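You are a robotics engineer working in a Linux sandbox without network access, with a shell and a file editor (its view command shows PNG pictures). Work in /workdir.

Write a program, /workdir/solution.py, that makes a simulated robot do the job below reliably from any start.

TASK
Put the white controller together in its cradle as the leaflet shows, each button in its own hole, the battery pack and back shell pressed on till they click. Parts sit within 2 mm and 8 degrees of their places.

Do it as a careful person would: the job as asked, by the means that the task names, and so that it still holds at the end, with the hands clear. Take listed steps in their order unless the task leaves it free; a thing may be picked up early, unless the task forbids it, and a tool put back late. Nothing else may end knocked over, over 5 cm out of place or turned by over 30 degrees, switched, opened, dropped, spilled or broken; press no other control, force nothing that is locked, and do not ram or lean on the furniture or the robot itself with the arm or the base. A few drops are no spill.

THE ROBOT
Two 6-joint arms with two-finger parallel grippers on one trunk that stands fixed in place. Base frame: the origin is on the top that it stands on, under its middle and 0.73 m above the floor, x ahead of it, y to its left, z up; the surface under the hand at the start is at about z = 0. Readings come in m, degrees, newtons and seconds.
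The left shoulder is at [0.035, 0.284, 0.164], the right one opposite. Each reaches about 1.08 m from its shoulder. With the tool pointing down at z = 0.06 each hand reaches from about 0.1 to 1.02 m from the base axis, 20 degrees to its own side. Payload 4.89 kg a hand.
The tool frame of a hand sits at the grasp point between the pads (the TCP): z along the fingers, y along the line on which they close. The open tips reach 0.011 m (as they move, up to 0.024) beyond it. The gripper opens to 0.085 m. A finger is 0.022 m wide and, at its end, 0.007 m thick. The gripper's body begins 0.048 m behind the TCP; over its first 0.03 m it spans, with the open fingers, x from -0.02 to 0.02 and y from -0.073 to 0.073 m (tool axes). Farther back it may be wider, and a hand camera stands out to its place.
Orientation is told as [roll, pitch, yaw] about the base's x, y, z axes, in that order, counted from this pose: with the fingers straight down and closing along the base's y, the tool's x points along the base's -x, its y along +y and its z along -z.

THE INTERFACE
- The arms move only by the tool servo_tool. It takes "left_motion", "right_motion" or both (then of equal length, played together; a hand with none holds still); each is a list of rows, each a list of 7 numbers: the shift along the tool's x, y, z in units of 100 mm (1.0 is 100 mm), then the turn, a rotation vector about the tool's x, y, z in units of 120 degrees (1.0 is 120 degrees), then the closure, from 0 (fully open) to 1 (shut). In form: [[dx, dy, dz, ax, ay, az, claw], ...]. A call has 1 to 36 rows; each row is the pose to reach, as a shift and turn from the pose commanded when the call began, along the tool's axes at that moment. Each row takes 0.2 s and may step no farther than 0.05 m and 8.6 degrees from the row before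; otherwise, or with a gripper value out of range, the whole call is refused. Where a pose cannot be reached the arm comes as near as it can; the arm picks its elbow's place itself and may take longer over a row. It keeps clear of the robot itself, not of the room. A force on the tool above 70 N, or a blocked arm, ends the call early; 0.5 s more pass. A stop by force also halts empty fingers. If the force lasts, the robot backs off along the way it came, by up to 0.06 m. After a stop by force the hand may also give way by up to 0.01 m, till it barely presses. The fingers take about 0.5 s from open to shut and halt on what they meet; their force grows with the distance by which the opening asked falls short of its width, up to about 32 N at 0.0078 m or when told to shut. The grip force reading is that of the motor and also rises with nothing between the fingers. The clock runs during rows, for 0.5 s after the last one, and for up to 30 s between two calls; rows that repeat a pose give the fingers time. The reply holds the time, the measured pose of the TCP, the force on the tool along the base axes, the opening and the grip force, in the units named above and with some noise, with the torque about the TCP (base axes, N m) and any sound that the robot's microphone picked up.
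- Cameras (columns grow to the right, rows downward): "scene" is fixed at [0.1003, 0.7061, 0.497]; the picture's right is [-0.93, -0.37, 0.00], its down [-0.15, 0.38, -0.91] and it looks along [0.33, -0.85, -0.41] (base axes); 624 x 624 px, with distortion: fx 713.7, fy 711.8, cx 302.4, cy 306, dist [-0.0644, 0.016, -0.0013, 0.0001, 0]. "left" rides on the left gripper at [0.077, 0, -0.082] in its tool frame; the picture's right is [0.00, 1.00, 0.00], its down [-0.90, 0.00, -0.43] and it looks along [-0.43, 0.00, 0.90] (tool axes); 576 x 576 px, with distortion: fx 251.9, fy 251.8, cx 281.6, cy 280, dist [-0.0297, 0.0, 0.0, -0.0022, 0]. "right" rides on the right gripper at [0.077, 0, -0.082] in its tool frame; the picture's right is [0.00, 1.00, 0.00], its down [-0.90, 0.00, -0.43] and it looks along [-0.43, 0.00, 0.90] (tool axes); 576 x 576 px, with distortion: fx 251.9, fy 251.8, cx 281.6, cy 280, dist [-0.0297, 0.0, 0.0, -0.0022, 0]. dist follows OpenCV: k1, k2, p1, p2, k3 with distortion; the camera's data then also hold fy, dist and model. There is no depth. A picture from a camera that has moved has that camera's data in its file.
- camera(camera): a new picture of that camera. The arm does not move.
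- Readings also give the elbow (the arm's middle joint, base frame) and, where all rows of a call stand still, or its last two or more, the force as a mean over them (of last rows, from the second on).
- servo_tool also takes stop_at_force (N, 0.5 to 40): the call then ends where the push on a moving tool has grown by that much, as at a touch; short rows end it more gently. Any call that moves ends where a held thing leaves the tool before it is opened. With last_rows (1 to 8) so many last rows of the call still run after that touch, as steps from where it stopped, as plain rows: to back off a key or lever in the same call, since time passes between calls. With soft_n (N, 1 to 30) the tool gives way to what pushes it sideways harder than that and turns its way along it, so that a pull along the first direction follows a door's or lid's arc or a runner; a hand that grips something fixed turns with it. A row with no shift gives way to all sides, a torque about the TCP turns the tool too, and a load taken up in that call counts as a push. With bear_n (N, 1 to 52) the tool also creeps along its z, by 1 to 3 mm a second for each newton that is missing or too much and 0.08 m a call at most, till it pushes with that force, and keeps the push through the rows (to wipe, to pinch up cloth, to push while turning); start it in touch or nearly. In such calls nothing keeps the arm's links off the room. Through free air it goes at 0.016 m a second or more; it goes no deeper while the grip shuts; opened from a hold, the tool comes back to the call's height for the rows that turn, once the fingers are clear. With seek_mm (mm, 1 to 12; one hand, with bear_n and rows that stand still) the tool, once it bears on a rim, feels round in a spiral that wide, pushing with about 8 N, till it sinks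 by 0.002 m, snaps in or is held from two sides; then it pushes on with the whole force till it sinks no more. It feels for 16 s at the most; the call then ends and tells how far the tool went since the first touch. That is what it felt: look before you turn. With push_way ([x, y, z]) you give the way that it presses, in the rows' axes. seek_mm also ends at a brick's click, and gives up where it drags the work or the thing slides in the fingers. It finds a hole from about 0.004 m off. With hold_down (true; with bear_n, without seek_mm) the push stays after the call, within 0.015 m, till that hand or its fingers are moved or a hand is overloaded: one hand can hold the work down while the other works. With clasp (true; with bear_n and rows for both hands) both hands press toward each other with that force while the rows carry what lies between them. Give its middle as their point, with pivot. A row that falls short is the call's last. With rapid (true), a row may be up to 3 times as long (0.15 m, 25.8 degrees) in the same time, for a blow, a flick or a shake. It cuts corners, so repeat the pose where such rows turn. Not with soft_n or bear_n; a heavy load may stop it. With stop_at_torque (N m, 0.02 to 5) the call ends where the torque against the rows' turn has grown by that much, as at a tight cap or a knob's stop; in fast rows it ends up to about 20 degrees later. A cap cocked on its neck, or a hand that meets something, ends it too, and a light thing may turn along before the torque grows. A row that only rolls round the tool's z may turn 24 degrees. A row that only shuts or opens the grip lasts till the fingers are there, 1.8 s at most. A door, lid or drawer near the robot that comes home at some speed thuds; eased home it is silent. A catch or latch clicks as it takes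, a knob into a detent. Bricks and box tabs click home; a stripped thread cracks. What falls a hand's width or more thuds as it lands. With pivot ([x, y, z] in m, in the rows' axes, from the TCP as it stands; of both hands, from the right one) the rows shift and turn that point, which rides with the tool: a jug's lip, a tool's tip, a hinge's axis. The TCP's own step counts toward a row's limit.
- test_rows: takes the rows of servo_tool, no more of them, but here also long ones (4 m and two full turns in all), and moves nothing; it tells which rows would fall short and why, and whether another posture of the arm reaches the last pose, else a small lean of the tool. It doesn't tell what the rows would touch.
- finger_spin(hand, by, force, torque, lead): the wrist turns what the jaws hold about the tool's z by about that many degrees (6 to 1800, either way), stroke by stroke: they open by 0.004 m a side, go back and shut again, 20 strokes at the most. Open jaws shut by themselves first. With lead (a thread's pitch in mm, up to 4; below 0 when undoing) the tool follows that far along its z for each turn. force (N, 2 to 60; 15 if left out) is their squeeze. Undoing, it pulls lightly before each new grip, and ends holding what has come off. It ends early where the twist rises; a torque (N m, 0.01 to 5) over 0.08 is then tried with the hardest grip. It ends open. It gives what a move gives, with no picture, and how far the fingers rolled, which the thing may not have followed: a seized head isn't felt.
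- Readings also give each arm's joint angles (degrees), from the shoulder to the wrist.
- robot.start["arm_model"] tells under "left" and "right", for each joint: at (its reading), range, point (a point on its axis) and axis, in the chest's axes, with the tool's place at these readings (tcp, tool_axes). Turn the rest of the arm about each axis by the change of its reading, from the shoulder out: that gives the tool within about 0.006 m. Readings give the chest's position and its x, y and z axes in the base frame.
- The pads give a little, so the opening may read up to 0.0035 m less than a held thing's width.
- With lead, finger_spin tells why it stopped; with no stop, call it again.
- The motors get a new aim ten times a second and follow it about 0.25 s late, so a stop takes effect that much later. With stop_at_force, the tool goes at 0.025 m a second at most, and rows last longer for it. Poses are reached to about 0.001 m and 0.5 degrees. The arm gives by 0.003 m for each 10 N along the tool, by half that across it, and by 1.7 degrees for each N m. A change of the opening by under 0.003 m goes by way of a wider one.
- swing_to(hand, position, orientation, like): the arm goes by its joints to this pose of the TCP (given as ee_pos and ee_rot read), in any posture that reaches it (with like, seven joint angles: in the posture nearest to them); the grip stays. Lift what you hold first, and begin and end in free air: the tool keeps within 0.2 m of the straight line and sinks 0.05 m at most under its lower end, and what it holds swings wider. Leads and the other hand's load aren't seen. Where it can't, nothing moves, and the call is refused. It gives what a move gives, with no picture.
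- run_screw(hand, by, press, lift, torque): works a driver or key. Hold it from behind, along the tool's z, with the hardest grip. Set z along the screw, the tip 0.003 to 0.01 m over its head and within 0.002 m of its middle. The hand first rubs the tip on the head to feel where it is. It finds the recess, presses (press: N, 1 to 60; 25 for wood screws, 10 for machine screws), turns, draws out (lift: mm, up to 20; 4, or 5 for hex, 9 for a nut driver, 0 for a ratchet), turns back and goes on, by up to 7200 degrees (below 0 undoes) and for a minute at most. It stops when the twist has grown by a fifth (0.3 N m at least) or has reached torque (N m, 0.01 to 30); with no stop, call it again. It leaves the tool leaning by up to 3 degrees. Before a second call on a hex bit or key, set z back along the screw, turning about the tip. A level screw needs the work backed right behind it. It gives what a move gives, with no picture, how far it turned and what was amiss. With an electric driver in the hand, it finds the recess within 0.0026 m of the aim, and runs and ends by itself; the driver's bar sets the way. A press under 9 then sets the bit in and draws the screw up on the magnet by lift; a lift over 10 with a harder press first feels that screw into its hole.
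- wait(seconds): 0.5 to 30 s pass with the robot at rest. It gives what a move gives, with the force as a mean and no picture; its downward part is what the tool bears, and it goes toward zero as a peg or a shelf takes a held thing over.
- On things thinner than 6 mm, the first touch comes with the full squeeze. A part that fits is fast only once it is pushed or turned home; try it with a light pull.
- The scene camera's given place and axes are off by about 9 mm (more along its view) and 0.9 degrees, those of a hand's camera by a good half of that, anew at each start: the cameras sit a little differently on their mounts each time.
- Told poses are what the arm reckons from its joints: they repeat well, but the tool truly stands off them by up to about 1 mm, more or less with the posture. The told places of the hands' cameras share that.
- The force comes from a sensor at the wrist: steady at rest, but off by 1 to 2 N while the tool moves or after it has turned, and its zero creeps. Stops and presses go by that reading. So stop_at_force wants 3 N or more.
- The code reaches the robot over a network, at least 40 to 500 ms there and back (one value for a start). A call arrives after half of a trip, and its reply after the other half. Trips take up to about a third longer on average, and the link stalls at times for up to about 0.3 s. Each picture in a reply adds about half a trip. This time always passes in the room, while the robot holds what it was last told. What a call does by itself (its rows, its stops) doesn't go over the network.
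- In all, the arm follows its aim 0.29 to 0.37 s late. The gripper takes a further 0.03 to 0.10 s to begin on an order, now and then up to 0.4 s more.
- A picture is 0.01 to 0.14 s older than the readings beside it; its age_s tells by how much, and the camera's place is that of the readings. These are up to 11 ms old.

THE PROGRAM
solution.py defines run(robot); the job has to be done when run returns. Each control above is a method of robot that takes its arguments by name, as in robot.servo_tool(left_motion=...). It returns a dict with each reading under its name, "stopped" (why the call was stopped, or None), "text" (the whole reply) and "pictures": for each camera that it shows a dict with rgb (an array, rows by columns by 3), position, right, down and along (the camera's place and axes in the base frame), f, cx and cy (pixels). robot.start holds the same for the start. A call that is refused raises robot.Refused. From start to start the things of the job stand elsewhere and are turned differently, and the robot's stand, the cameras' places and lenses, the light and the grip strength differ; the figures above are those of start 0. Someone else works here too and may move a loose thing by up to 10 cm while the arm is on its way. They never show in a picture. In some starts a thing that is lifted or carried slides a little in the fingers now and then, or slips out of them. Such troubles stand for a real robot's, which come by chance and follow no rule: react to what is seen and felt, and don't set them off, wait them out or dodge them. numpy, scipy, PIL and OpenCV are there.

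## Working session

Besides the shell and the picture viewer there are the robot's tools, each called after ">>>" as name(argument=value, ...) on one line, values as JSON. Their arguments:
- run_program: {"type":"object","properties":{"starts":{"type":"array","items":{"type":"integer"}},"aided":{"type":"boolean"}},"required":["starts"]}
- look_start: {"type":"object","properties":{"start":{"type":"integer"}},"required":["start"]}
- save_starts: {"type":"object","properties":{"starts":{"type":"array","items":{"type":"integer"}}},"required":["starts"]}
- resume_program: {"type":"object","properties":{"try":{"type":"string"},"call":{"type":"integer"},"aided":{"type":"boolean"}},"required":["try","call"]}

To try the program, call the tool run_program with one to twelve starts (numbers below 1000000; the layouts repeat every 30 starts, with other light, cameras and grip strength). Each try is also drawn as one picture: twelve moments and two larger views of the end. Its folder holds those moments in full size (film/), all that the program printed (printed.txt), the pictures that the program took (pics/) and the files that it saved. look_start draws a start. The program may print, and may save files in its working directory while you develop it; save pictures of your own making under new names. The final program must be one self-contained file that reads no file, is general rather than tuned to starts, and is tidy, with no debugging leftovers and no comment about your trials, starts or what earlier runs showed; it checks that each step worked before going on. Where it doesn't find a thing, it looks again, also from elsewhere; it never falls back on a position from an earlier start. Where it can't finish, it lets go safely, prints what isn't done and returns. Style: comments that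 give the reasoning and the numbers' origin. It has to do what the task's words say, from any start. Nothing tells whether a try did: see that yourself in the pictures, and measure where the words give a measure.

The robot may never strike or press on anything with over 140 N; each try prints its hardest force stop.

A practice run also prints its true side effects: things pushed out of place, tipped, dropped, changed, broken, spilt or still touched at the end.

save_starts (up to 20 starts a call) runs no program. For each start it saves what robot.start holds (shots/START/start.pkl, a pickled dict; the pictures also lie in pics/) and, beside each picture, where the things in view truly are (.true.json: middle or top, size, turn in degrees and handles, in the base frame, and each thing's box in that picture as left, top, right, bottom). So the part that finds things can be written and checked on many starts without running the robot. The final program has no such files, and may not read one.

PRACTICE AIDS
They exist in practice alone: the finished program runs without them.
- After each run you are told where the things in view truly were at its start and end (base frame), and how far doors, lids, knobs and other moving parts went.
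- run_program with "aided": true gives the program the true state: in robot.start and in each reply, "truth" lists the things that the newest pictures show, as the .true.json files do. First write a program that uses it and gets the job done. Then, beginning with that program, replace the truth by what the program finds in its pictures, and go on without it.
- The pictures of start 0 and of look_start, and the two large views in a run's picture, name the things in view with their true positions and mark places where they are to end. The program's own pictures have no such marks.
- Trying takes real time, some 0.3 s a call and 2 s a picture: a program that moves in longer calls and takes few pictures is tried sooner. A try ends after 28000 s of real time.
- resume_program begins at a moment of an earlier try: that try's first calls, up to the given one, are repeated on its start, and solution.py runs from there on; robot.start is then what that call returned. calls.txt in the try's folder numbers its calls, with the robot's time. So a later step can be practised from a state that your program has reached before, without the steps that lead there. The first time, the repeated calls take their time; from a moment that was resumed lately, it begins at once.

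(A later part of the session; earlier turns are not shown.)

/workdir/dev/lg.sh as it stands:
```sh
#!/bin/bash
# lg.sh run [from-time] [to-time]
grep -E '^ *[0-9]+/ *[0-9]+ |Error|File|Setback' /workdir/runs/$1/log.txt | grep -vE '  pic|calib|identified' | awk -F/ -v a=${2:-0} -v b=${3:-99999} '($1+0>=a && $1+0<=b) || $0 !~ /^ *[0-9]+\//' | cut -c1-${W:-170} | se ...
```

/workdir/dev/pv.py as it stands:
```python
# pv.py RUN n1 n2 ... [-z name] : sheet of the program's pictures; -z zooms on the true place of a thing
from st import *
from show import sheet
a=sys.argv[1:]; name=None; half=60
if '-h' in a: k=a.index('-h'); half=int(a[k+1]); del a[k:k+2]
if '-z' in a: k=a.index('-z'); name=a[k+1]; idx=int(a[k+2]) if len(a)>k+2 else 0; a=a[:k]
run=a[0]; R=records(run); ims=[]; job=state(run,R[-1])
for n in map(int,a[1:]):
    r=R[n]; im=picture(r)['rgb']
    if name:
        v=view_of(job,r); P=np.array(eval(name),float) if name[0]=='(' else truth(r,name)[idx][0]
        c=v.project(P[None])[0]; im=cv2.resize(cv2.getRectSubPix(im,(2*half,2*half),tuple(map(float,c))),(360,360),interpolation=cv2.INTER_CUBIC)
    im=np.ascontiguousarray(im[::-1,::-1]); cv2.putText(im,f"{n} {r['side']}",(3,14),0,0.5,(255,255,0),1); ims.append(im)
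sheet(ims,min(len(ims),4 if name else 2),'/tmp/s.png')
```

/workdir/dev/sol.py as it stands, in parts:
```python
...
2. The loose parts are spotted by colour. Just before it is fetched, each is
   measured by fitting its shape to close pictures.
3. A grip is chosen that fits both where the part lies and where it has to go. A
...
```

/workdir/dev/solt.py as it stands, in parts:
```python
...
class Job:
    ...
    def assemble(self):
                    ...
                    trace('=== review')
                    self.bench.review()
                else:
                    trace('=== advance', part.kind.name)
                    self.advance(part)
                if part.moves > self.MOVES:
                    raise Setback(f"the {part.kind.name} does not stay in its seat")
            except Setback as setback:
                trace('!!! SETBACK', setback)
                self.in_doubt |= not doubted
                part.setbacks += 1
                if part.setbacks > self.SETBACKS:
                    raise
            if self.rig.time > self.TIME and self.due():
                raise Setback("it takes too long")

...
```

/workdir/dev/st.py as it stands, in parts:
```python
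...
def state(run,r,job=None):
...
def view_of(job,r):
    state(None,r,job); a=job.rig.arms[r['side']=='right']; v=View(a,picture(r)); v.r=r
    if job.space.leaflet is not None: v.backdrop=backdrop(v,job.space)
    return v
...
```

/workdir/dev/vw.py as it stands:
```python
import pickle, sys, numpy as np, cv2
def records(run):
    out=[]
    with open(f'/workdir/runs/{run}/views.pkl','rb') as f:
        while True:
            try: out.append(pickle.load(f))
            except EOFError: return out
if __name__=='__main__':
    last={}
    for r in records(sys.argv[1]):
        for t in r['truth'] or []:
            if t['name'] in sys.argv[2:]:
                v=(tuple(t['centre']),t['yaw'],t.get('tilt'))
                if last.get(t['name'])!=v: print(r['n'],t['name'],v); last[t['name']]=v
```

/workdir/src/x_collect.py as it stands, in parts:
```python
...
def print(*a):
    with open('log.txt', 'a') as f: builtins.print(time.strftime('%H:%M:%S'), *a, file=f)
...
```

```bash
cd /workdir/dev && cat > t30.py <<'E'
from st import *
from show import sheet
run='016_start11'; R=records(run); job=state(run,R[105]); b=job.bench
vs=[view_of(job,R[n]) for n in (106,107,108)]
print([None if q.pose is None else q.middle for q in b.parts[7:11]])
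E
python t30.py; grep -n "identified" ../runs/016_start11/log.txt | tail -5 | cut -c1-160
```

```text
[array([ 58.96, -44.23,   9.59]), array([ 44.32, -47.99,  38.86]), array([-46.75,  55.98,  41.49]), None]
37:  58/ 215 identified 0.81 thumb stick [ -2.5 347.6  14.2] tilt 0 yaw -96 TRUE err [0.1 0.1 0.5] tilt 0 yaw 70.0
38:  58/ 215 identified 0.81 thumb stick [161.4 147.1  28.9] tilt 0 yaw -93 TRUE err [-0.3  0.3  1.2] tilt 0 yaw 109.0
39:  58/ 215 identified 0.64 rumble motor [-89.5 306.5  23.2] tilt 0 yaw -16 TRUE err [0.1 0.1 0.5] tilt 0 yaw -17.0
40:  58/ 215 identified 0.59 rumble motor [-139.    -0.6    8.5] tilt 0 yaw -13 TRUE err [ 0.   0.1 -0.2] tilt 0 yaw 167.0
378: 590/ 831 identified 1.48 shoulder key [ 59.  -44.2   9.6] tilt 90 yaw -90 TRUE err [ 14.9   5.2 -29.1] tilt 0 yaw -91.0
```

>>> run_program(starts=[6,7,9,17,18,14], aided=true)

```text
start 6: the program ran to its end; ended at 1799 s after 864 calls; force stops 0; side effects: none; picture: runs/017_start6/film.png
truly, at the start (base frame, m): orange button middle [0.371, 0.301, 0.023], turned -101.0 degrees; teal button middle [0.337, 0.286, 0.023], turned -18.0 degrees; pink button middle [0.4, 0.274, 0.023], turned -52.0 degrees; thumb stick middle [0.462, 0.18, 0.028], turned 75.0 degrees; cross pad middle [0.417, 0.091, 0.023], turned -96.0 degrees; rumble motor middle [0.457, 0.23, 0.023], turned 85.0 degrees; rumble motor middle [0.481, -0.127, 0.023], turned 131.0 degrees; shoulder key middle [0.223, -0.142, 0.02], turned 111.0 degrees; shoulder key middle [0.274, -0.187, 0.02], turned -109.0 degrees; circuit board middle [0.447, -0.015, 0.029], turned -90.0 degrees; battery pack middle [0.208, -0.249, 0.016], turned 179.0 degrees; back shell middle [0.442, -0.256, 0.026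], turned 100.0 degrees; controller leaflet middle [0.63, -0.015, 0.133], turned -90.0 degrees; green work board middle [0.355, -0.015, 0.019], turned -90.0 degrees; front shell middle [0.316, -0.015, 0.041], turned -90.0 degrees
truly, at the end (base frame, m): battery pack middle [0.184, -0.23, 0.005], turned 176.0 degrees; back shell middle [0.317, -0.014, 0.058], turned -89.0 degrees; front shell middle [0.317, -0.014, 0.041], turned -88.0 degrees; green work board middle [0.355, -0.015, 0.019], turned -90.0 degrees; controller leaflet middle [0.63, -0.015, 0.133], turned -90.0 degrees
given up: the fingers met something 9 mm before the battery pack
[]

start 7: the program ran to its end; ended at 2329 s after 1277 calls; force stops 0; side effects: none; picture: runs/017_start7/film.png
truly, at the start (base frame, m): orange button middle [0.177, 0.166, 0.009], turned -175.0 degrees; teal button middle [0.287, 0.319, 0.023], turned -151.0 degrees; purple button middle [0.204, 0.16, 0.009], turned 176.0 degrees; pink button middle [0.304, 0.244, 0.023], turned 46.0 degrees; thumb stick middle [0.451, 0.266, 0.028], turned 37.0 degrees; thumb stick middle [0.293, 0.354, 0.028], turned -90.0 degrees; cross pad middle [0.385, 0.337, 0.023], turned -72.0 degrees; rumble motor middle [0.285, -0.075, 0.023], turned -75.0 degrees; rumble motor middle [0.245, 0.324, 0.023], turned 19.0 degrees; shoulder key middle [0.23, 0.097, 0.02], turned -81.0 degrees; shoulder key middle [0.261, -0.32, 0.006], turned -164.0 degrees; circuit board middle [0.447, 0.035, 0.029], turned -90.0 degrees; battery pack middle [0.501, -0.078, 0.016], turned -81.0 degrees; back shell middle [0.4, -0.239, 0.026], turned -112.0 degrees; front shell middle [0.316, 0.035, 0.041], turned -90.0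 degrees; green work board middle [0.355, 0.035, 0.019], turned -90.0 degrees
truly, at the end (base frame, m): orange button middle [0.327, 0.099, 0.039], turned 172.0 degrees; teal button middle [0.342, 0.094, 0.036], turned 136.0 degrees; purple button middle [0.342, 0.068, 0.036], turned -22.0 degrees; pink button middle [0.329, 0.081, 0.036], turned -14.0 degrees; thumb stick middle [0.318, 0.055, 0.031], turned 67.0 degrees; thumb stick middle [0.318, 0.015, 0.031], turned -23.0 degrees; cross pad middle [0.341, -0.011, 0.036], turned 180.0 degrees; rumble motor middle [0.283, -0.021, 0.042], turned -90.0 degrees; rumble motor middle [0.283, 0.091, 0.042], turned 90.0 degrees; shoulder key middle [0.374, -0.013, 0.039], turned -90.0 degrees; shoulder key middle [0.375, 0.082, 0.039], turned -90.0 degrees; circuit board middle [0.395, 0.034, 0.036], turned -90.0 degrees; battery pack middle [0.334, 0.035, 0.044], turned -90.0 degrees; back shell middle [0.4, -0.239, 0.026], turned -112.0 degrees; front shell middle [0.317, 0.035, 0.041], turned -90.0 degrees; green work board middle [0.355, 0.035, 0.019], turned -90.0 degrees
given up: the orange button is not where it was seen
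given up: there is no room to take the circuit board
given up: it takes too long
['battery pack', 'back shell']

start 9: the program ran to its end; ended at 2324 s after 1192 calls; force stops 0; side effects: none; picture: runs/017_start9/film.png
truly, at the start (base frame, m): orange button middle [0.401, -0.019, 0.023], turned -103.0 degrees; teal button middle [0.331, 0.124, 0.023], turned 77.0 degrees; pink button middle [0.243, 0.202, 0.023], turned -179.0 degrees; thumb stick middle [0.226, 0.144, 0.028], turned 35.0 degrees; thumb stick middle [0.505, -0.034, 0.014], turned -10.0 degrees; cross pad middle [0.461, 0.076, 0.023], turned -32.0 degrees; rumble motor middle [0.384, 0.14, 0.023], turned -94.0 degrees; rumble motor middle [0.459, 0.173, 0.023], turned -180.0 degrees; shoulder key middle [0.307, 0.042, 0.02], turned -72.0 degrees; shoulder key middle [0.304, -0.412, 0.02], turned 77.0 degrees; circuit board middle [0.447, -0.115, 0.029], turned -90.0 degrees; battery pack middle [0.219, -0.211, 0.019], turned 0.0 degrees; back shell middle [0.421, -0.34, 0.026], turned -47.0 degrees; controller leaflet middle [0.63, -0.115, 0.133], turned -90.0 degrees; front shell middle [0.316, -0.115, 0.041], turned -90.0 degrees; green work board middle [0.355, -0.115, 0.019], turned -90.0 degrees
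truly, at the end (base frame, m): orange button middle [0.344, -0.059, 0.041], turned 53.0 degrees; teal button middle [0.324, -0.26, 0.023], turned 112.0 degrees; purple button middle [0.341, -0.079, 0.041], turned -152.0 degrees; pink button middle [0.328, -0.07, 0.036], turned 27.0 degrees; thumb stick middle [0.318, -0.136, 0.031], turned -72.0 degrees; thumb stick middle [0.318, -0.095, 0.031], turned -18.0 degrees; cross pad middle [0.341, -0.161, 0.036], turned 0.0 degrees; rumble motor middle [0.384, 0.14, 0.023], turned -94.0 degrees; rumble motor middle [0.459, 0.173, 0.023], turned -180.0 degrees; shoulder key middle [0.375, -0.163, 0.039], turned -90.0 degrees; shoulder key middle [0.374, -0.068, 0.039], turned -90.0 degrees; circuit board middle [0.447, -0.115, 0.029], turned -90.0 degrees; battery pack middle [0.219, -0.211, 0.019], turned 0.0 degrees; back shell middle [0.421, -0.34, 0.026], turned -47.0 degrees; front shell middle [0.316, -0.115, 0.041], turned -90.0 degrees; green work board middle [0.355, -0.115, 0.019], turned -90.0 degrees
given up: the purple button is not where it was seen
given up: the orange button stopped 9.6 mm above its seat
given up: the teal button does not stay in its seat
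given up: it takes too long
['rumble motor', 'rumble motor', 'circuit board', 'battery pack', 'back shell']

start 17: the program ran to its end; ended at 2333 s after 1318 calls; force stops 0; side effects: none; picture: runs/017_start17/film.png
truly, at the start (base frame, m): orange button middle [0.348, 0.122, 0.023], turned 80.0 degrees; teal button middle [0.231, 0.041, 0.023], turned 28.0 degrees; purple button middle [0.438, 0.118, 0.023], turned -36.0 degrees; pink button middle [0.427, 0.321, 0.006], turned -10.0 degrees; thumb stick middle [0.304, 0.176, 0.028], turned 109.0 degrees; thumb stick middle [0.17, -0.025, 0.014], turned -52.0 degrees; cross pad middle [0.198, 0.299, 0.009], turned 99.0 degrees; rumble motor middle [0.454, 0.23, 0.023], turned -30.0 degrees; rumble motor middle [0.506, 0.018, 0.009], turned -164.0 degrees; shoulder key middle [0.246, -0.283, 0.02], turned -30.0 degrees; shoulder key middle [0.197, -0.224, 0.006], turned -120.0 degrees; circuit board middle [0.447, -0.015, 0.029], turned -90.0 degrees; battery pack middle [0.489, -0.175, 0.019], turned -108.0 degrees; back shell middle [0.382, -0.22, 0.026], turned -90.0 degrees; controller leaflet middle [0.629, 0.009, 0.133], turned -91.0 degrees; front shell middle [0.316, -0.015, 0.041], turned -90.0 degrees
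truly, at the end (base frame, m): orange button middle [0.46, 0.145, 0.023], turned -72.0 degrees; teal button middle [0.366, 0.181, 0.028], turned -58.0 degrees; purple button middle [0.36, 0.156, 0.028], turned -126.0 degrees; pink button middle [0.301, 0.262, 0.023], turned 43.0 degrees; thumb stick middle [0.335, 0.151, 0.028], turned -14.0 degrees; thumb stick middle [0.406, 0.264, 0.028], turned 26.0 degrees; cross pad middle [0.342, 0.079, 0.027], turned -103.0 degrees; rumble motor middle [0.441, 0.216, 0.023], turned -28.0 degrees; rumble motor middle [0.506, 0.018, 0.009], turned -164.0 degrees; shoulder key middle [0.374, 0.069, 0.03], turned -104.0 degrees; shoulder key middle [0.35, 0.063, 0.034], turned -109.0 degrees; circuit board middle [0.439, -0.029, 0.029], turned -89.0 degrees; battery pack middle [0.484, -0.188, 0.019], turned -107.0 degrees; back shell middle [0.378, -0.235, 0.026], turned -89.0 degrees; front shell middle [0.329, 0.129, 0.032], turned -103.0 degrees; green work board middle [0.347, -0.031, 0.019], turned -89.0 degrees
given up: the fingers met something 7 mm before the teal button
given up: the pink button does not stay in its seat
given up: the fingers met something 7 mm before the purple button
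given up: the orange button does not stay in its seat
given up: it takes too long
['thumb stick', 'thumb stick', 'cross pad', 'shoulder key', 'shoulder key', 'rumble motor', 'rumble motor', 'circuit board', 'battery pack', 'back shell']

start 18: the program ran to its end; ended at 2338 s after 1121 calls; force stops 0; side effects: none; picture: runs/017_start18/film.png
truly, at the start (base frame, m): orange button middle [0.24, 0.137, 0.023], turned 66.0 degrees; teal button middle [0.333, 0.166, 0.023], turned 128.0 degrees; purple button middle [0.128, 0.138, 0.009], turned -169.0 degrees; pink button middle [0.375, 0.14, 0.023], turned 26.0 degrees; thumb stick middle [0.358, 0.298, 0.028], turned -81.0 degrees; thumb stick middle [0.148, 0.123, 0.011], turned 1.0 degrees; cross pad middle [0.265, 0.366, 0.014], turned 143.0 degrees; rumble motor middle [0.442, -0.116, 0.023], turned -58.0 degrees; rumble motor middle [0.183, -0.023, 0.023], turned 6.0 degrees; shoulder key middle [0.155, -0.102, 0.004], turned 90.0 degrees; shoulder key middle [0.421, -0.226, 0.02], turned -148.0 degrees; circuit board middle [0.397, 0.035, 0.029], turned -90.0 degrees; battery pack middle [0.169, -0.166, 0.019], turned -17.0 degrees; back shell middle [0.319, -0.129, 0.026], turned -7.0 degrees; controller leaflet middle [0.564, 0.138, 0.133], turned -91.0 degrees; green work board middle [0.305, 0.035, 0.019], turned -90.0 degrees
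truly, at the end (base frame, m): orange button middle [0.307, 0.099, 0.039], turned 37.0 degrees; teal button middle [0.292, 0.094, 0.036], turned 109.0 degrees; purple button middle [0.311, 0.326, 0.023], turned 47.0 degrees; pink button middle [0.263, 0.311, 0.023], turned 104.0 degrees; thumb stick middle [0.268, 0.055, 0.031], turned 135.0 degrees; thumb stick middle [0.268, 0.016, 0.031], turned -90.0 degrees; cross pad middle [0.291, -0.011, 0.036], turned 0.0 degrees; rumble motor middle [0.442, -0.116, 0.023], turned -58.0 degrees; rumble motor middle [0.183, -0.023, 0.023], turned 6.0 degrees; shoulder key middle [0.324, -0.013, 0.039], turned -90.0 degrees; shoulder key middle [0.421, -0.226, 0.02], turned -148.0 degrees; circuit board middle [0.397, 0.035, 0.029], turned -90.0 degrees; battery pack middle [0.169, -0.166, 0.019], turned -17.0 degrees; back shell middle [0.319, -0.129, 0.026], turned -7.0 degrees; controller leaflet middle [0.564, 0.138, 0.133], turned -91.0 degrees; front shell middle [0.267, 0.035, 0.041], turned -90.0 degrees
given up: the orange button is not where it was seen
given up: the pink button does not stay in its seat
given up: the purple button does not stay in its seat
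given up: it takes too long
['shoulder key', 'shoulder key', 'rumble motor', 'rumble motor', 'circuit board', 'battery pack', 'back shell']

start 14: the program ran to its end; ended at 2146 s after 1327 calls; force stops 0; side effects: none; picture: runs/017_start14/film.png
truly, at the start (base frame, m): orange button middle [0.194, 0.281, 0.009], turned -164.0 degrees; teal button middle [0.259, 0.273, 0.023], turned 104.0 degrees; purple button middle [0.418, 0.183, 0.023], turned 132.0 degrees; pink button middle [0.472, 0.254, 0.023], turned 107.0 degrees; thumb stick middle [0.306, 0.198, 0.028], turned -48.0 degrees; thumb stick middle [0.197, 0.207, 0.014], turned -21.0 degrees; cross pad middle [0.181, 0.094, 0.009], turned 162.0 degrees; rumble motor middle [0.268, 0.384, 0.023], turned -15.0 degrees; rumble motor middle [0.384, 0.257, 0.023], turned -22.0 degrees; shoulder key middle [0.477, -0.088, 0.02], turned -90.0 degrees; shoulder key middle [0.221, -0.259, 0.006], turned 50.0 degrees; circuit board middle [0.447, 0.085, 0.029], turned -90.0 degrees; battery pack middle [0.224, -0.005, 0.019], turned 118.0 degrees; back shell middle [0.382, -0.12, 0.026], turned -90.0 degrees; controller leaflet middle [0.616, 0.105, 0.133], turned -90.0 degrees; front shell middle [0.316, 0.085, 0.041], turned -90.0 degrees
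truly, at the end (base frame, m): back shell middle [0.317, 0.086, 0.058], turned -90.0 degrees; front shell middle [0.317, 0.086, 0.041], turned -90.0 degrees; green work board middle [0.355, 0.085, 0.019], turned -90.0 degrees; controller leaflet middle [0.616, 0.105, 0.133], turned -90.0 degrees
given up: the purple button is nowhere to be seen
[]
```

```bash
cd /workdir; cat > dev/dr.py <<'E'
# compact story of a run: dr.py RUN [t0 t1]
import sys,re
t0,t1=(int(sys.argv[2]),int(sys.argv[3])) if len(sys.argv)>2 else (0,1e9)
out=[];last=None;pic=None
for l in open(f'/workdir/runs/{sys.argv[1]}/log.txt'):
    m=re.match(r'\s*(\d+)/\s*\d+ (.*)',l)
    if not m: print(l.rstrip()); continue
    t,s=int(m[1]),re.sub(r'\s+',' ',m[2]).replace('[ ','[').replace(' ]',']').strip()
    if s.startswith('pic'): pic=s.split()[1]
    if not t0<=t<=t1: continue
    for a,b in ((' button',''),('thumb ',''),('rumble ',''),('shoulder ',''),(' pack',''),('TRUE ',''),('score ','s'),('rival ','r'),('agree ','a'),('tilt ','t'),('yaw ','y'),('measured ','m'),('!!! SETBACK the','!'),('!!! SETBACK','!'),('=== ','')): s=s.replace(a,b)
    if re.match(r'm\d',s): last=f'{t} p{pic} {s}'; continue
    if s.startswith(('JUDGE','!')) and last: print(last,'->seated'*(s.startswith('JUDGE') and 'None' not in s)); last=None
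    if s.startswith(('TEST','!','NUDGE','BOARD','stopped','HEARD','END')): print(t,s[:90])
    if s.startswith('plan'): print('    ',s)
E
python dev/dr.py 017_start14 | grep -v "plan " | grep -A1 "TEST\|!" | grep -v "^--" | cut -c1-130
```

```text
152 TEST DROP teal [-2.63 4.29 -0.]
154 ! teal has left the fingers
163 p23 m2 s0.62 r0.48 a0.91 teal [25.3 44.2 42.] t70 y-147 err [0.2 0.1 0.2] t71 y34.0 
265 TEST DROP pink [19.9 17.14 -0.]
267 ! pink has left the fingers
287 p45 m3 s0.77 r0.63 a1.00 pink [21.7 42.5 41.1] t66 y125 err [-0.4 -0.6 0.3] t65 y102.0 
436 TEST DROP purple [12.78 11.51 -0.]
439 ! purple has left the fingers
483 p81 m2 s0.65 r0.57 a1.00 purple [17. 69.6 38.7] t81 y-104 err [0.8 -0.5 0.9] t81 y-83.0 
500 ! purple is not where it was seen
517 p89 m2 s0.78 r0.46 a1.00 orange [-135.6 196.7 9.] t0 y-78 err [0.1 0.3 0.2] t0 y-164.0 
535 TEST DROP orange [-10.07 9.6 -0.]
537 ! orange has left the fingers
549 p94 m3 s0.58 r0.33 a1.00 orange [66.3 34.1 20.5] t90 y78 err [0.2 -0.9 0.7] t90 y79.0 
798 ! teal is not where it was seen
813 p156 m2 s0.65 r0.38 a0.00 purple [10.9 59. 35.7] t1 y-90 err [-7.2 -11.1 -3.1] t90 y-104.0 
813 ! purple is not where it was seen
944 ! teal is nowhere to be seen
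963 p214 m2 s0.62 r0.45 a0.00 purple [11. 59. 35.4] t0 y-90 err [-7.1 -11.1 -3.3] t90 y-104.0 
963 ! purple is not where it was seen
980 p219 m2 s0.62 r0.36 a0.83 teal [11.1 59.1 35.4] t0 y-90 err [1. -1. -0.4] t1 y-63.0 ->seated
988 ! purple is not where it was seen
1116 ! purple is nowhere to be seen
1116 !!! GIVEN UP the purple is nowhere to be seen
1133 p279 m2 s0.76 r0.25 a0.74 stick [-132.7 122.4 14.2] t0 y-101 err [0.1 0. 0.4] t0 y-21.0 
1149 TEST DROP stick [-7.61 8.96 -0.]
1151 ! stick has left the fingers
1161 p283 m2 s0.72 r0.29 a1.00 stick [12.6 -2.4 43.7] t77 y-55 err [0.6 -0.5 -0.] t77 y-42.0 
1308 TEST DROP stick [-0.82 5.96 -0.]
1310 ! stick has left the fingers
1323 p308 m2 s0.88 r0.43 a1.00 stick [-12.2 20.2 31.1] t0 y-91 err [-0.2 -0.9 0.3] t0 y-169.0 ->seated
1352 TEST DROP cross pad [0. 0. 0.]
1354 ! cross pad has left the fingers
1386 p318 m4 s0.22 r0.20 a0.95 cross pad [-56.6 -53.2 42.8] t54 y-149 err [-67.5 -8.3 7.1] t0 y-180.0 
1386 ! cross pad is not where it was seen
1410 p323 m4 s1.06 r1.05 a1.00 cross pad [10.9 -45.9 35.9] t0 y-90 err [-0. -1. 0.2] t0 y-180.0 ->seated
1454 TEST DROP key [0. 0. 0.]
1457 ! key has left the fingers
1480 p333 m2 s1.02 r0.86 a1.00 key [44.8 -48.1 38.8] t0 y-90 err [-0.1 -1.1 0.1] t0 y-89.0 ->seated
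1528 TEST DROP key [-4.37 -11.29 -0.]
1530 ! key has left the fingers
1540 p341 m2 s0.83 r0.67 a1.00 key [32.2 36.1 42.6] t25 y-111 err [0.1 -1. 0.8] t24 y-111.0 
1672 TEST DROP motor [-0.99 25.31 -0.]
1675 ! motor has left the fingers
1687 p363 m2 s0.73 r0.33 a1.00 motor [-82.6 -15.2 23.3] t0 y78 err [-0.6 -0.5 0.6] t82 y-102.0 
1749 TEST DROP motor [11.24 12.78 -0.]
1752 ! motor has left the fingers
1769 p380 m4 s0.81 r0.28 a0.66 motor [-32.5 67. 47.6] t154 y89 err [-0.6 -0.2 0.9] t27 y-92.0 
1843 TEST DROP circuit board [14.63 -0.09 -0.]
1845 ! circuit board has left the fingers
1856 p397 m3 s0.67 r0.52 a1.00 circuit board [20. -1.1 56.8] t14 y-90 err [-1. -1.2 0.1] t14 y-90.0 
1931 TEST DROP battery [0. 0. 0.]
1934 ! battery has left the fingers
1940 p413 m2 s1.10 r0.83 a1.00 battery [-0.3 0. 53.7] t0 y-90 err [-0.3 -1.1 0.9] t0 y90.0 ->seated
1991 ! back shell has left the fingers
2016 p424 m4 s0.39 r0.02 a0.25 back shell [-13.6 0. 58.2] t0 y-90 err [-49.3 160. 32.4] t0 y-89.0 
2016 ! back shell is not where it was seen
2034 p427 m2 s1.00 r0.46 a0.97 back shell [36.5 -160.1 25.9] t0 y-89 err [0.7 -0.2 0.1] t0 y-89.0 
2071 TEST DROP back shell [0.94 -4.01 -0.]
2073 ! back shell has left the fingers
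2081 p434 m2 s0.67 r0.41 a1.00 back shell [-13.1 -4.4 58.2] t0 y-90 err [-0.1 -0.6 0.4] t0 y-90.0 
```

```bash
cd /workdir && python dev/dr.py 017_start17 0 620 | cut -c1-130
```

```text
96 p19 m2 s0.60 r0.29 a1.00 teal [-99.9 55.7 21.3] t4 y80 err [-0.6 -1.1 -1.9] t0 y28.0 
     plan left w 12 costs 1.3 0.9 0.7 open 24 24 lean 4 0 seat 0
116 TEST DROP teal [0. 0. 0.]
118 ! teal has left the fingers
134 p23 m2 s0.76 r0.37 a0.82 teal [11. 59.3 35.8] t0 y-100 err [0.3 -0.4 -0.4] t1 y-47.0 ->seated
146 p27 m2 s0.90 r0.40 a1.00 pink [98. 335.6 6.3] t90 y-10 err [0.8 -0.9 0.] t90 y-10.0 
     plan left w 12 costs 7.2 5.1 2.4 open 24 24 lean 45 45 seat None
157 stopped left stopped in row 15 (left hand): the force on the tool changed by as much as wa
159 ! fingers shut to 0 mm, not on the pink's 12
174 p32 m2 s0.09 r0.06 a0.00 pink [110.3 324.8 10.1] t90 y82 err [9. -62.7 3.9] t90 y169.0 
174 ! pink is not where it was seen
188 p36 m2 s0.89 r0.31 a0.93 purple [108.4 132.8 22.8] t0 y-121 err [0.6 -0.6 -0.4] t0 y-36.0 
     plan left w 12 costs 0.6 0.5 0.3 open 24 24 lean 0 0 seat 0
201 TEST DROP purple [0. 0. 0.]
203 ! purple has left the fingers
216 p40 m2 s0.77 r0.53 a0.98 purple [10.8 33.2 35.8] t0 y-93 err [0.1 -0.4 -0.4] t0 y-102.0 ->seated
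230 p44 m2 s0.86 r0.31 a0.72 orange [18.4 137. 22.6] t0 y-97 err [0.5 -0.6 -0.6] t0 y80.0 
     plan left w 12 costs 1.4 4.7 1.1 open 24 19 lean 0 0 seat 0
243 TEST DROP orange [0. 0. 0.]
245 ! orange has left the fingers
255 p48 m2 s0.89 r0.44 a0.80 orange [24. 45.8 35.8] t1 y-93 err [0.3 -0.8 -0.5] t1 y93.0 ->seated
274 p53 m2 s0.94 r0.50 a1.00 pink [101.7 387. 6.3] t90 y-11 err [0.4 -0.5 0.1] t90 y169.0 
     plan left w 12 costs 8.4 4.7 2.4 open 24 24 lean 45 45 seat None
328 p58 m2 s0.89 r0.37 a1.00 pink [18.8 248.1 22.4] t0 y-97 err [0.8 -0.5 -0.8] t0 y80.0 
     plan left w 12 costs 3.2 4.8 1.3 open 24 24 lean 15 15 seat 0
341 TEST DROP pink [2.36 20.56 -0.]
343 ! pink has left the fingers
353 p62 m2 s0.74 r0.51 a1.00 pink [-19.1 36.7 39.] t90 y-29 err [0.2 -1. -0.3] t90 y151.0 
370 p66 m2 s0.77 r0.37 a1.00 pink [-19. 36.6 38.9] t90 y-29 err [0.3 -1. -0.3] t90 y151.0 
370 NUDGE pink left [7. -12.12 0. 0. 0. 0.] lean 0
395 p70 m2 s0.82 r0.42 a1.00 pink [-19.7 37. 38.7] t90 y-34 err [0.6 -0.6 -0.5] t90 y145.0 
     plan right w 12 costs 9.0 3.1 3.9 open 16 24 lean 30 30 seat None
435 p75 m2 s0.90 r0.63 a1.00 pink [-25.6 -204.1 20.5] t90 y30 err [1.1 -0.8 0.2] t90 y-150.0 
     plan right w 12 costs 5.9 4.7 1.2 open 24 24 lean 45 45 seat None
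471 p80 m2 s0.98 r0.35 a1.00 pink [-49.2 -170.6 23.3] t0 y-94 err [0.5 -0.4 0.1] t0 y-45.0 
     plan right w 12 costs 3.2 6.0 1.3 open 24 24 lean 15 15 seat 0
514 p89 m2 s0.73 r0.26 a0.95 stick [-160. -9.9 13.8] t0 y-103 err [0.4 -0.8 -0.5] t0 y-52.0 
     plan right w 11 costs 0.8 0.4 0.3 open 23 23 lean 0 0 seat 1
532 TEST DROP stick [-20.52 1.4 -0.]
535 ! stick has left the fingers
544 p93 m2 s0.78 r0.29 a0.95 stick [-69.4 -15.6 27.4] t130 y111 err [0. -1.3 0.2] t130 y-91.0 
563 p97 m2 s0.79 r0.29 a0.94 stick [-69.5 -15.6 27.4] t129 y108 err [-0.1 -1.3 0.2] t130 y-91.0 
     plan left w 17 costs 9.8 0.9 1.1 open 24 29 lean 48 13 seat None
606 p102 m2 s0.92 r0.30 a0.76 stick [23.2 252.1 25.] t77 y89 err [1.2 -0.5 -0.2] t77 y-91.0 
     plan right w 11 costs 4.8 4.3 1.1 open 23 23 lean 32 45 seat None
```

```bash
cd /workdir && W=140 dev/lg.sh 017_start14 436 501 | grep -v "gauged\|JUDGE"; grep " pic " runs/017_start14/log.txt | awk '$1+0>=439 && $1+0<=500' | awk '{printf "%s:%s ",$1,$(NF-1)}'; echo; python dev/dr.py 017_start17 620 1300 | cut -c1-130
```

```text
 436/ 673 TEST DROP purple button [12.78 11.51 -0. ]
 439/ 676 !!! SETBACK the purple button has left the fingers
 440/ 676 === seek purple button
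 483/ 737 measured 2 score 0.65 rival 0.57 agree 1.00 purple button [17. 69.6 38.7] tilt 81 yaw -104 TRUE err [ 0.8 -0.5 0.9] tilt 81 yaw 
 483/ 737 === review
 492/ 747 check score 0.82 doubt 0.29 agree 0.61 teal button [10.7 59.6 35.7] tilt 1 yaw -90 TRUE err [ 0.6 -0.6 -0.1] tilt 0 yaw -63.0
 492/ 747 check score 0.86 doubt 0.26 agree 0.98 pink button [-2.2 45.8 35.9] tilt 2 yaw -91 TRUE err [ 0.7 -1.3 0.2] tilt 0 yaw 5.0
 492/ 747 === advance purple button
 500/ 756 measured 2 score 0.77 rival 0.48 agree 0.00 purple button [10.5 58.7 35.7] tilt 2 yaw -90 TRUE err [ -5.6 -11.4 -2.1] tilt 81 yaw
 500/ 756 !!! SETBACK the purple button is not where it was seen
 500/ 756 === review
441/:68 448/:69 450/:70 452/:71 457/:72 459/:73 461/:74 466/:75 468/:76 470/:77 472/:78 474/:79 478/:80 483/:81 488/:82 492/:83 495/:84 500/:85 
658 p107 m2 s0.62 r0.28 a1.00 stick [-34.1 -203. 28.7] t0 y-88 err [0.7 -0.7 0.4] t0 y-40.0 
     plan right w 11 costs 1.6 0.5 0.3 open 23 23 lean 0 0 seat 1
695 p114 m2 s0.87 r0.25 a0.72 stick [-25.6 191. 28.5] t0 y-89 err [0.4 -0.6 0.2] t0 y109.0 
     plan left w 11 costs 0.6 1.9 0.3 open 23 18 lean 0 0 seat 0
709 TEST DROP stick [-1.44 17.47 -0.]
711 ! stick has left the fingers
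722 p118 m2 s0.73 r0.25 a1.00 stick [-30.2 45.1 46.6] t58 y42 err [0.1 -0.6 0.3] t58 y-8.0 
739 p122 m2 s0.81 r0.30 a1.00 stick [-30.2 45.1 46.5] t58 y47 err [0.1 -0.6 0.3] t58 y-8.0 
     plan right w 11 costs 5.6 2.1 0.5 open 23 18 lean 43 15 seat 0
800 p131 m4 s0.72 r0.71 a1.00 cross pad [-131.3 314.3 8.7] t0 y10 err [0.5 -0.6 -0.5] t0 y99.0 
     plan left w 12 costs 2.3 1.9 0.3 open 24 24 lean 15 15 seat 0
826 TEST DROP cross pad [-9.61 24.69 -0.]
828 ! cross pad has left the fingers
858 p137 m4 s0.69 r0.62 a1.00 cross pad [7.4 -20.8 44.1] t14 y-92 err [-0.2 -0.4 -0.2] t14 y-92.0 
884 p142 m3 s0.63 r0.56 a1.00 cross pad [7.4 -20.9 44.1] t14 y-91 err [-0.2 -0.5 -0.1] t14 y-92.0 
     plan right w 12 costs 1.6 0.4 0.3 open 24 24 lean 14 0 seat 0
912 stopped right stopped in row 7 (right hand): the force on the tool changed by as much as w
938 p151 m2 s0.98 r0.89 a0.89 key [-132.7 -209.8 6.9] t0 y-120 err [1. -1.6 0.7] t0 y-120.0 
     plan right w 9 costs 6.3 1.6 4.5 open 21 21 lean 15 15 seat 1
957 TEST DROP key [-19.5 -17.27 -0.]
959 ! key has left the fingers
989 p157 m4 s0.48 r0.46 a1.00 key [31.4 -61. 43.1] t30 y-93 err [0.9 -0.6 -1.2] t87 y-93.0 
1026 p163 m4 s0.37 r0.35 a1.00 key [31.1 -60.9 43.1] t37 y86 err [0.5 -0.4 -1.1] t87 y-93.0 
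1026 ! key is not where it was seen
1046 p167 m2 s1.04 r0.93 a1.00 key [-83.6 -268.2 21.] t0 y-30 err [1.2 -0.9 0.7] t0 y-30.0 
     plan right w 9 costs 2.1 2.4 0.3 open 21 21 lean 15 15 seat 1
1063 TEST DROP key [-2.7 -4.54 -0.]
1065 ! key has left the fingers
1076 p171 m2 s0.93 r0.39 a1.00 key [44. -48.2 42.8] t21 y-90 err [0.5 -0.7 -0.4] t22 y-90.0 
1089 p175 m2 s0.88 r0.38 a1.00 key [43.9 -48.3 42.9] t21 y-90 err [0.4 -0.8 -0.3] t22 y-90.0 
     plan right w 9 costs 5.3 0.3 0.3 open 21 21 lean 21 0 seat 1
1148 p184 m4 s0.28 r0.28 a0.96 key [31.9 -60.7 47.6] t90 y49 err [5.4 -0.3 2.4] t92 y-93.0 
1148 ! key is not where it was seen
1152 BOARD SLID [-1.35 1.39 0. 0. 0. -1.66]
1167 p189 m2 s0.89 r0.39 a0.00 teal [-3. 46.2 40.] t6 y-91 err [-12.3 -13.3 0.8] t5 y-47.0 
1167 ! teal is not where it was seen
1185 p193 m2 s0.81 r0.36 a0.00 purple [-3. 46.2 39.9] t5 y-91 err [-13.1 12.6 0.7] t5 y-108.0 
1185 ! purple is not where it was seen
1203 p197 m2 s0.64 r0.33 a0.00 orange [9.9 59.4 38.4] t6 y-91 err [-12.8 12.5 0.2] t5 y88.0 
1203 ! orange is not where it was seen
1220 p201 m2 s0.65 r0.32 a1.00 stick [-13.2 -20.5 36.6] t5 y-90 err [0.3 -0.4 0.4] t5 y17.0 
     plan left w 11 costs 1.7 0.2 0.3 open 23 23 lean 5 0 seat None
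1270 p208 m4 s0.19 r0.01 a0.84 stick [-24.2 9. 25.8] t0 y-79 err [-33.4 -168.6 -2.4] t0 y-11.0 
1270 ! stick is not where it was seen
```

```bash
cd /workdir && W=150 dev/lg.sh 017_start17 1089 1153; cd dev; python pv.py 017_start17 157 163 174 175 176 177 178 180 -h 100 -z "(35,-48,40)"
```

```text
1089/1352 gauged right 0.94 [-0.3 -0.16 0.14]
1089/1354 measured 2 score 0.88 rival 0.38 agree 1.00 shoulder key [ 43.9 -48.3 42.9] tilt 21 yaw -90 TRUE err [ 0.4 -0.8 -0.3] tilt 22 yaw -90.0
1089/1354 JUDGE shoulder key None [ 4.14 21.44]
1089/1354 plan right w 9 costs 5.3 0.3 0.3 open 21 21 lean 21 0 seat 1
1094/1358 recheck score 0.80 agree 0.95 [0.32 0.41]
1097/1360 lower [-0.08 -0.54 -0.77 0.1 0.06 -0.31] [ 0.3 -0.1 0.6]
1098/1363 shut 8.70 8.90 [0.8 0.1 1.4]
1105/1375 gauged right 0.84 [-0.26 -0.14 -0.22]
1105/1375 gauged left 0.94 [-0.04 0.15 0.12]
1105/1375 held shoulder key [0.87 0.83] doubt 0.18 moved [ 0.34 0.22 0.71 0.14 -1.99 0.17] gap 8.7
1105/1375 held shoulder key [ 44.2 -48.2 63.2] tilt 2 yaw -90 TRUE err [ 0.6 -0.8 0. ] tilt 2 yaw -90.0
1108/1378 lower [ 0.22 -0.19 -0.29 -0.01 0.16 -0.23] [-0.2 0.2 1.1]
1112/1384 lower [ 0.8 -0.4 2.01 -0.2 0. 0.1 ] [ 0. -3.9 4.5]
1113/1386 lower [-0.2 0.2 0.41 0.1 -0.1 0. ] [ 1.5 -4.7 7. ]
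1119/1396 gauged right 0.32 [ 1.21 -1.35 1.9 ]
1119/1396 gauged left 0.24 [1.1 1.5 1.12]
1119/1396 check score 0.69 doubt 0.28 agree 0.88 shoulder key [ 41.6 -48.3 39.6] tilt 2 yaw -93 TRUE err [ 1.1 -0.9 0.4] tilt 7 yaw -92.0
1119/1396 JUDGE shoulder key None [3.02 3.4 ]
1119/1396 === advance shoulder key
1125/1402 gauged right 0.22 [ 1.05 -0.23 -0.16]
1128/1405 gauged right 0.26 [ 1.36 0.72 -0.12]
1128/1407 measured 2 score 0.41 rival 0.38 agree 1.00 shoulder key [ 42. -48.5 40.1] tilt 2 yaw -91 TRUE err [ 1.5 -1.1 0.9] tilt 7 yaw -92.0
1140/1415 gauged left 0.19 [ 0.08 0.84 -0.71]
1140/1418 measured 3 score 0.32 rival 0.31 agree 0.79 shoulder key [ 44.1 -47.8 42.9] tilt 9 yaw -92 TRUE err [ 3.6 -0.4 3.7] tilt 7 yaw -92.0
1148/1424 gauged right 0.29 [-0.07 -0.14 0.5 ]
1148/1427 measured 4 score 0.28 rival 0.28 agree 0.96 shoulder key [ 31.9 -60.7 47.6] tilt 90 yaw 49 TRUE err [ 5.4 -0.3 2.4] tilt 92 yaw -93.0
1148/1427 !!! SETBACK the shoulder key is not where it was seen
1148/1427 === review
1152/1431 gauged right 0.96 [ 1.91 -1.33 -4.15]
1152/1431 BOARD SLID [-1.35 1.39 0. 0. 0. -1.66]
```

View /tmp/s.png

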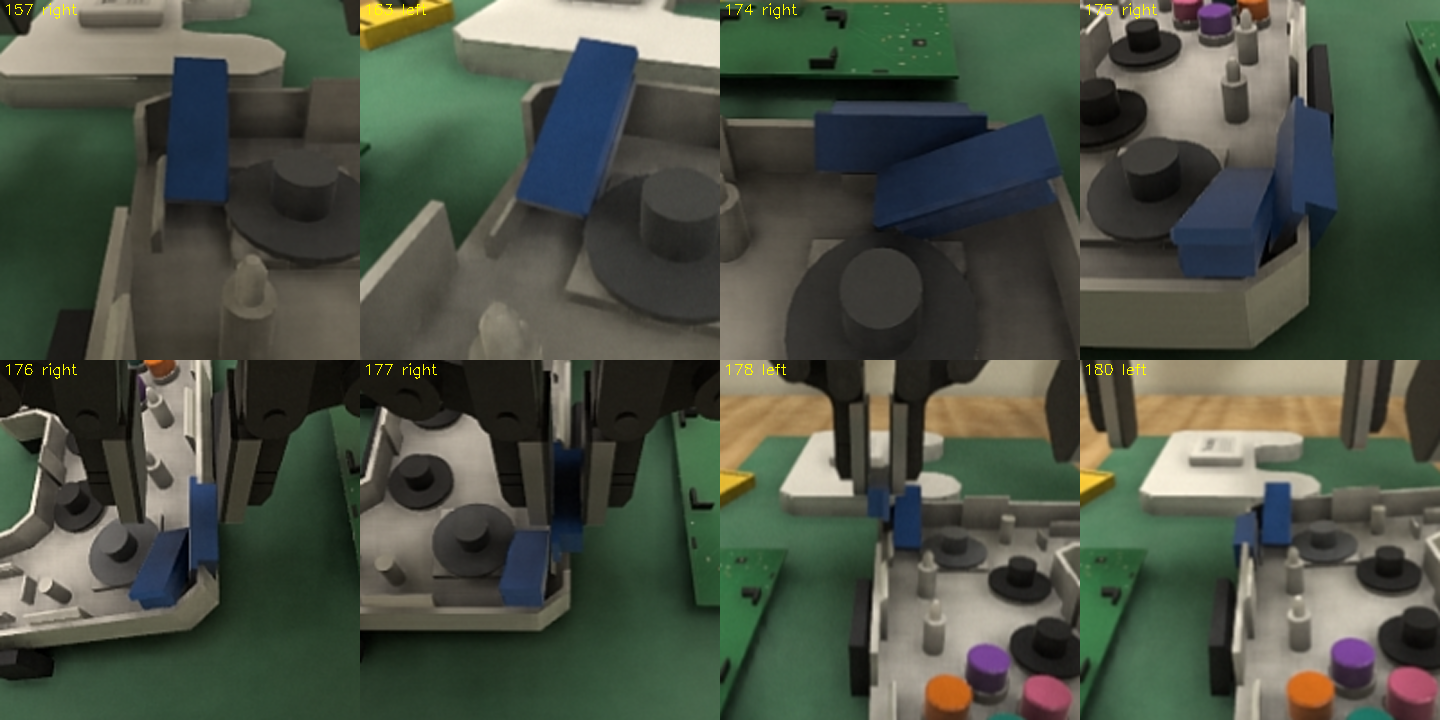

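```bash
cd /workdir && python dev/dr.py 017_start9 0 900 | cut -c1-110 | sed 's/costs//; s/err.*\] t/| t/'
```

```text
107 p19 m2 s0.81 r0.40 a1.00 teal [0.3 239.1 23.4] t0 y-95 | t0 y77.0 
     plan left w 12  1.0 1.9 0.7 open 24 24 lean 0 0 seat 0
124 TEST DROP teal [-0.4 6.85 -0.]
127 ! teal has left the fingers
142 p23 m2 s0.81 r0.37 a0.95 teal [9.6 46.8 43.6] t150 y-174 | t151 y97.0 
157 p27 m2 s0.78 r0.43 a1.00 teal [9.7 46.8 43.6] t151 y-159 | t151 y97.0 
     plan right w 10  7.6 2.6 3.1 open 22 22 lean 46 15 seat None
210 p34 m2 s0.80 r0.35 a1.00 teal [-32.5 -180.5 23.] t180 y-96 | t180 y112.0 
     plan right w 10  1.1 0.8 0.3 open 22 22 lean 0 0 seat None
273 p39 m2 s0.85 r0.39 a1.00 teal [-6.5 -144.1 23.6] t180 y-37 | t180 y112.0 
     plan right w 12  1.6 0.3 0.3 open 24 24 lean 0 0 seat None
328 p44 m2 s0.85 r0.36 a1.00 teal [-33.1 -175.8 23.5] t180 y-100 | t180 y112.0 
     plan right w 10  2.1 0.8 0.3 open 22 22 lean 0 0 seat None
378 stopped right stopped in row 12 (right hand): the force on the tool changed by as much as 
391 p49 m2 s0.93 r0.42 a1.00 teal [-6.4 -143.9 23.3] t180 y-104 | t180 y112.0 
     plan right w 12  2.1 0.6 0.3 open 24 24 lean 0 0 seat None
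441 p54 m2 s0.89 r0.33 a1.00 teal [-33.9 -175.4 23.5] t180 y-98 | t180 y112.0 
     plan right w 12  2.1 0.7 0.3 open 24 24 lean 0 0 seat None
506 p59 m2 s0.91 r0.34 a1.00 teal [-4.4 -144.5 23.2] t180 y-78 | t180 y111.0 
     plan right w 12  2.1 0.3 0.3 open 24 24 lean 0 0 seat None
544 stopped right stopped in row 12 (right hand): the force on the tool changed by as much as 
562 p64 m2 s0.88 r0.33 a1.00 teal [-34.8 -177.3 23.2] t180 y-85 | t180 y110.0 
     plan right w 10  2.1 0.8 0.3 open 22 22 lean 0 0 seat None
614 stopped right stopped in row 12 (right hand): the force on the tool changed by as much as 
618 ! teal does not stay in its seat
635 p71 m2 s0.89 r0.39 a1.00 pink [-87.8 317.1 22.5] t0 y-91 | t0 y-179.0 
     plan left w 12  0.6 1.8 0.3 open 24 24 lean 0 0 seat 0
653 TEST DROP pink [0. 0. 0.]
655 ! pink has left the fingers
670 p75 m2 s0.80 r0.46 a1.00 pink [0.7 43.7 40.7] t55 y-149 | t56 y39.0 
685 p79 m2 s0.81 r0.43 a1.00 pink [0.5 43.6 40.8] t56 y-132 | t56 y39.0 
     plan right w 12  4.9 2.3 0.7 open 24 19 lean 41 15 seat 0
725 p86 m2 s0.83 r0.49 a0.93 purple [-124. -17.8 8.5] t0 y-93 | t0 y29.0 
     plan right w 12  3.1 1.3 2.8 open 24 24 lean 0 0 seat 0
745 TEST DROP purple [0. 0. 0.]
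748 ! purple has left the fingers
758 p90 m2 s0.84 r0.72 a0.00 purple [-2.1 46.2 35.9] t2 y-90 | t55 y-155.0 
758 ! purple is not where it was seen
890 ! purple is nowhere to be seen
```

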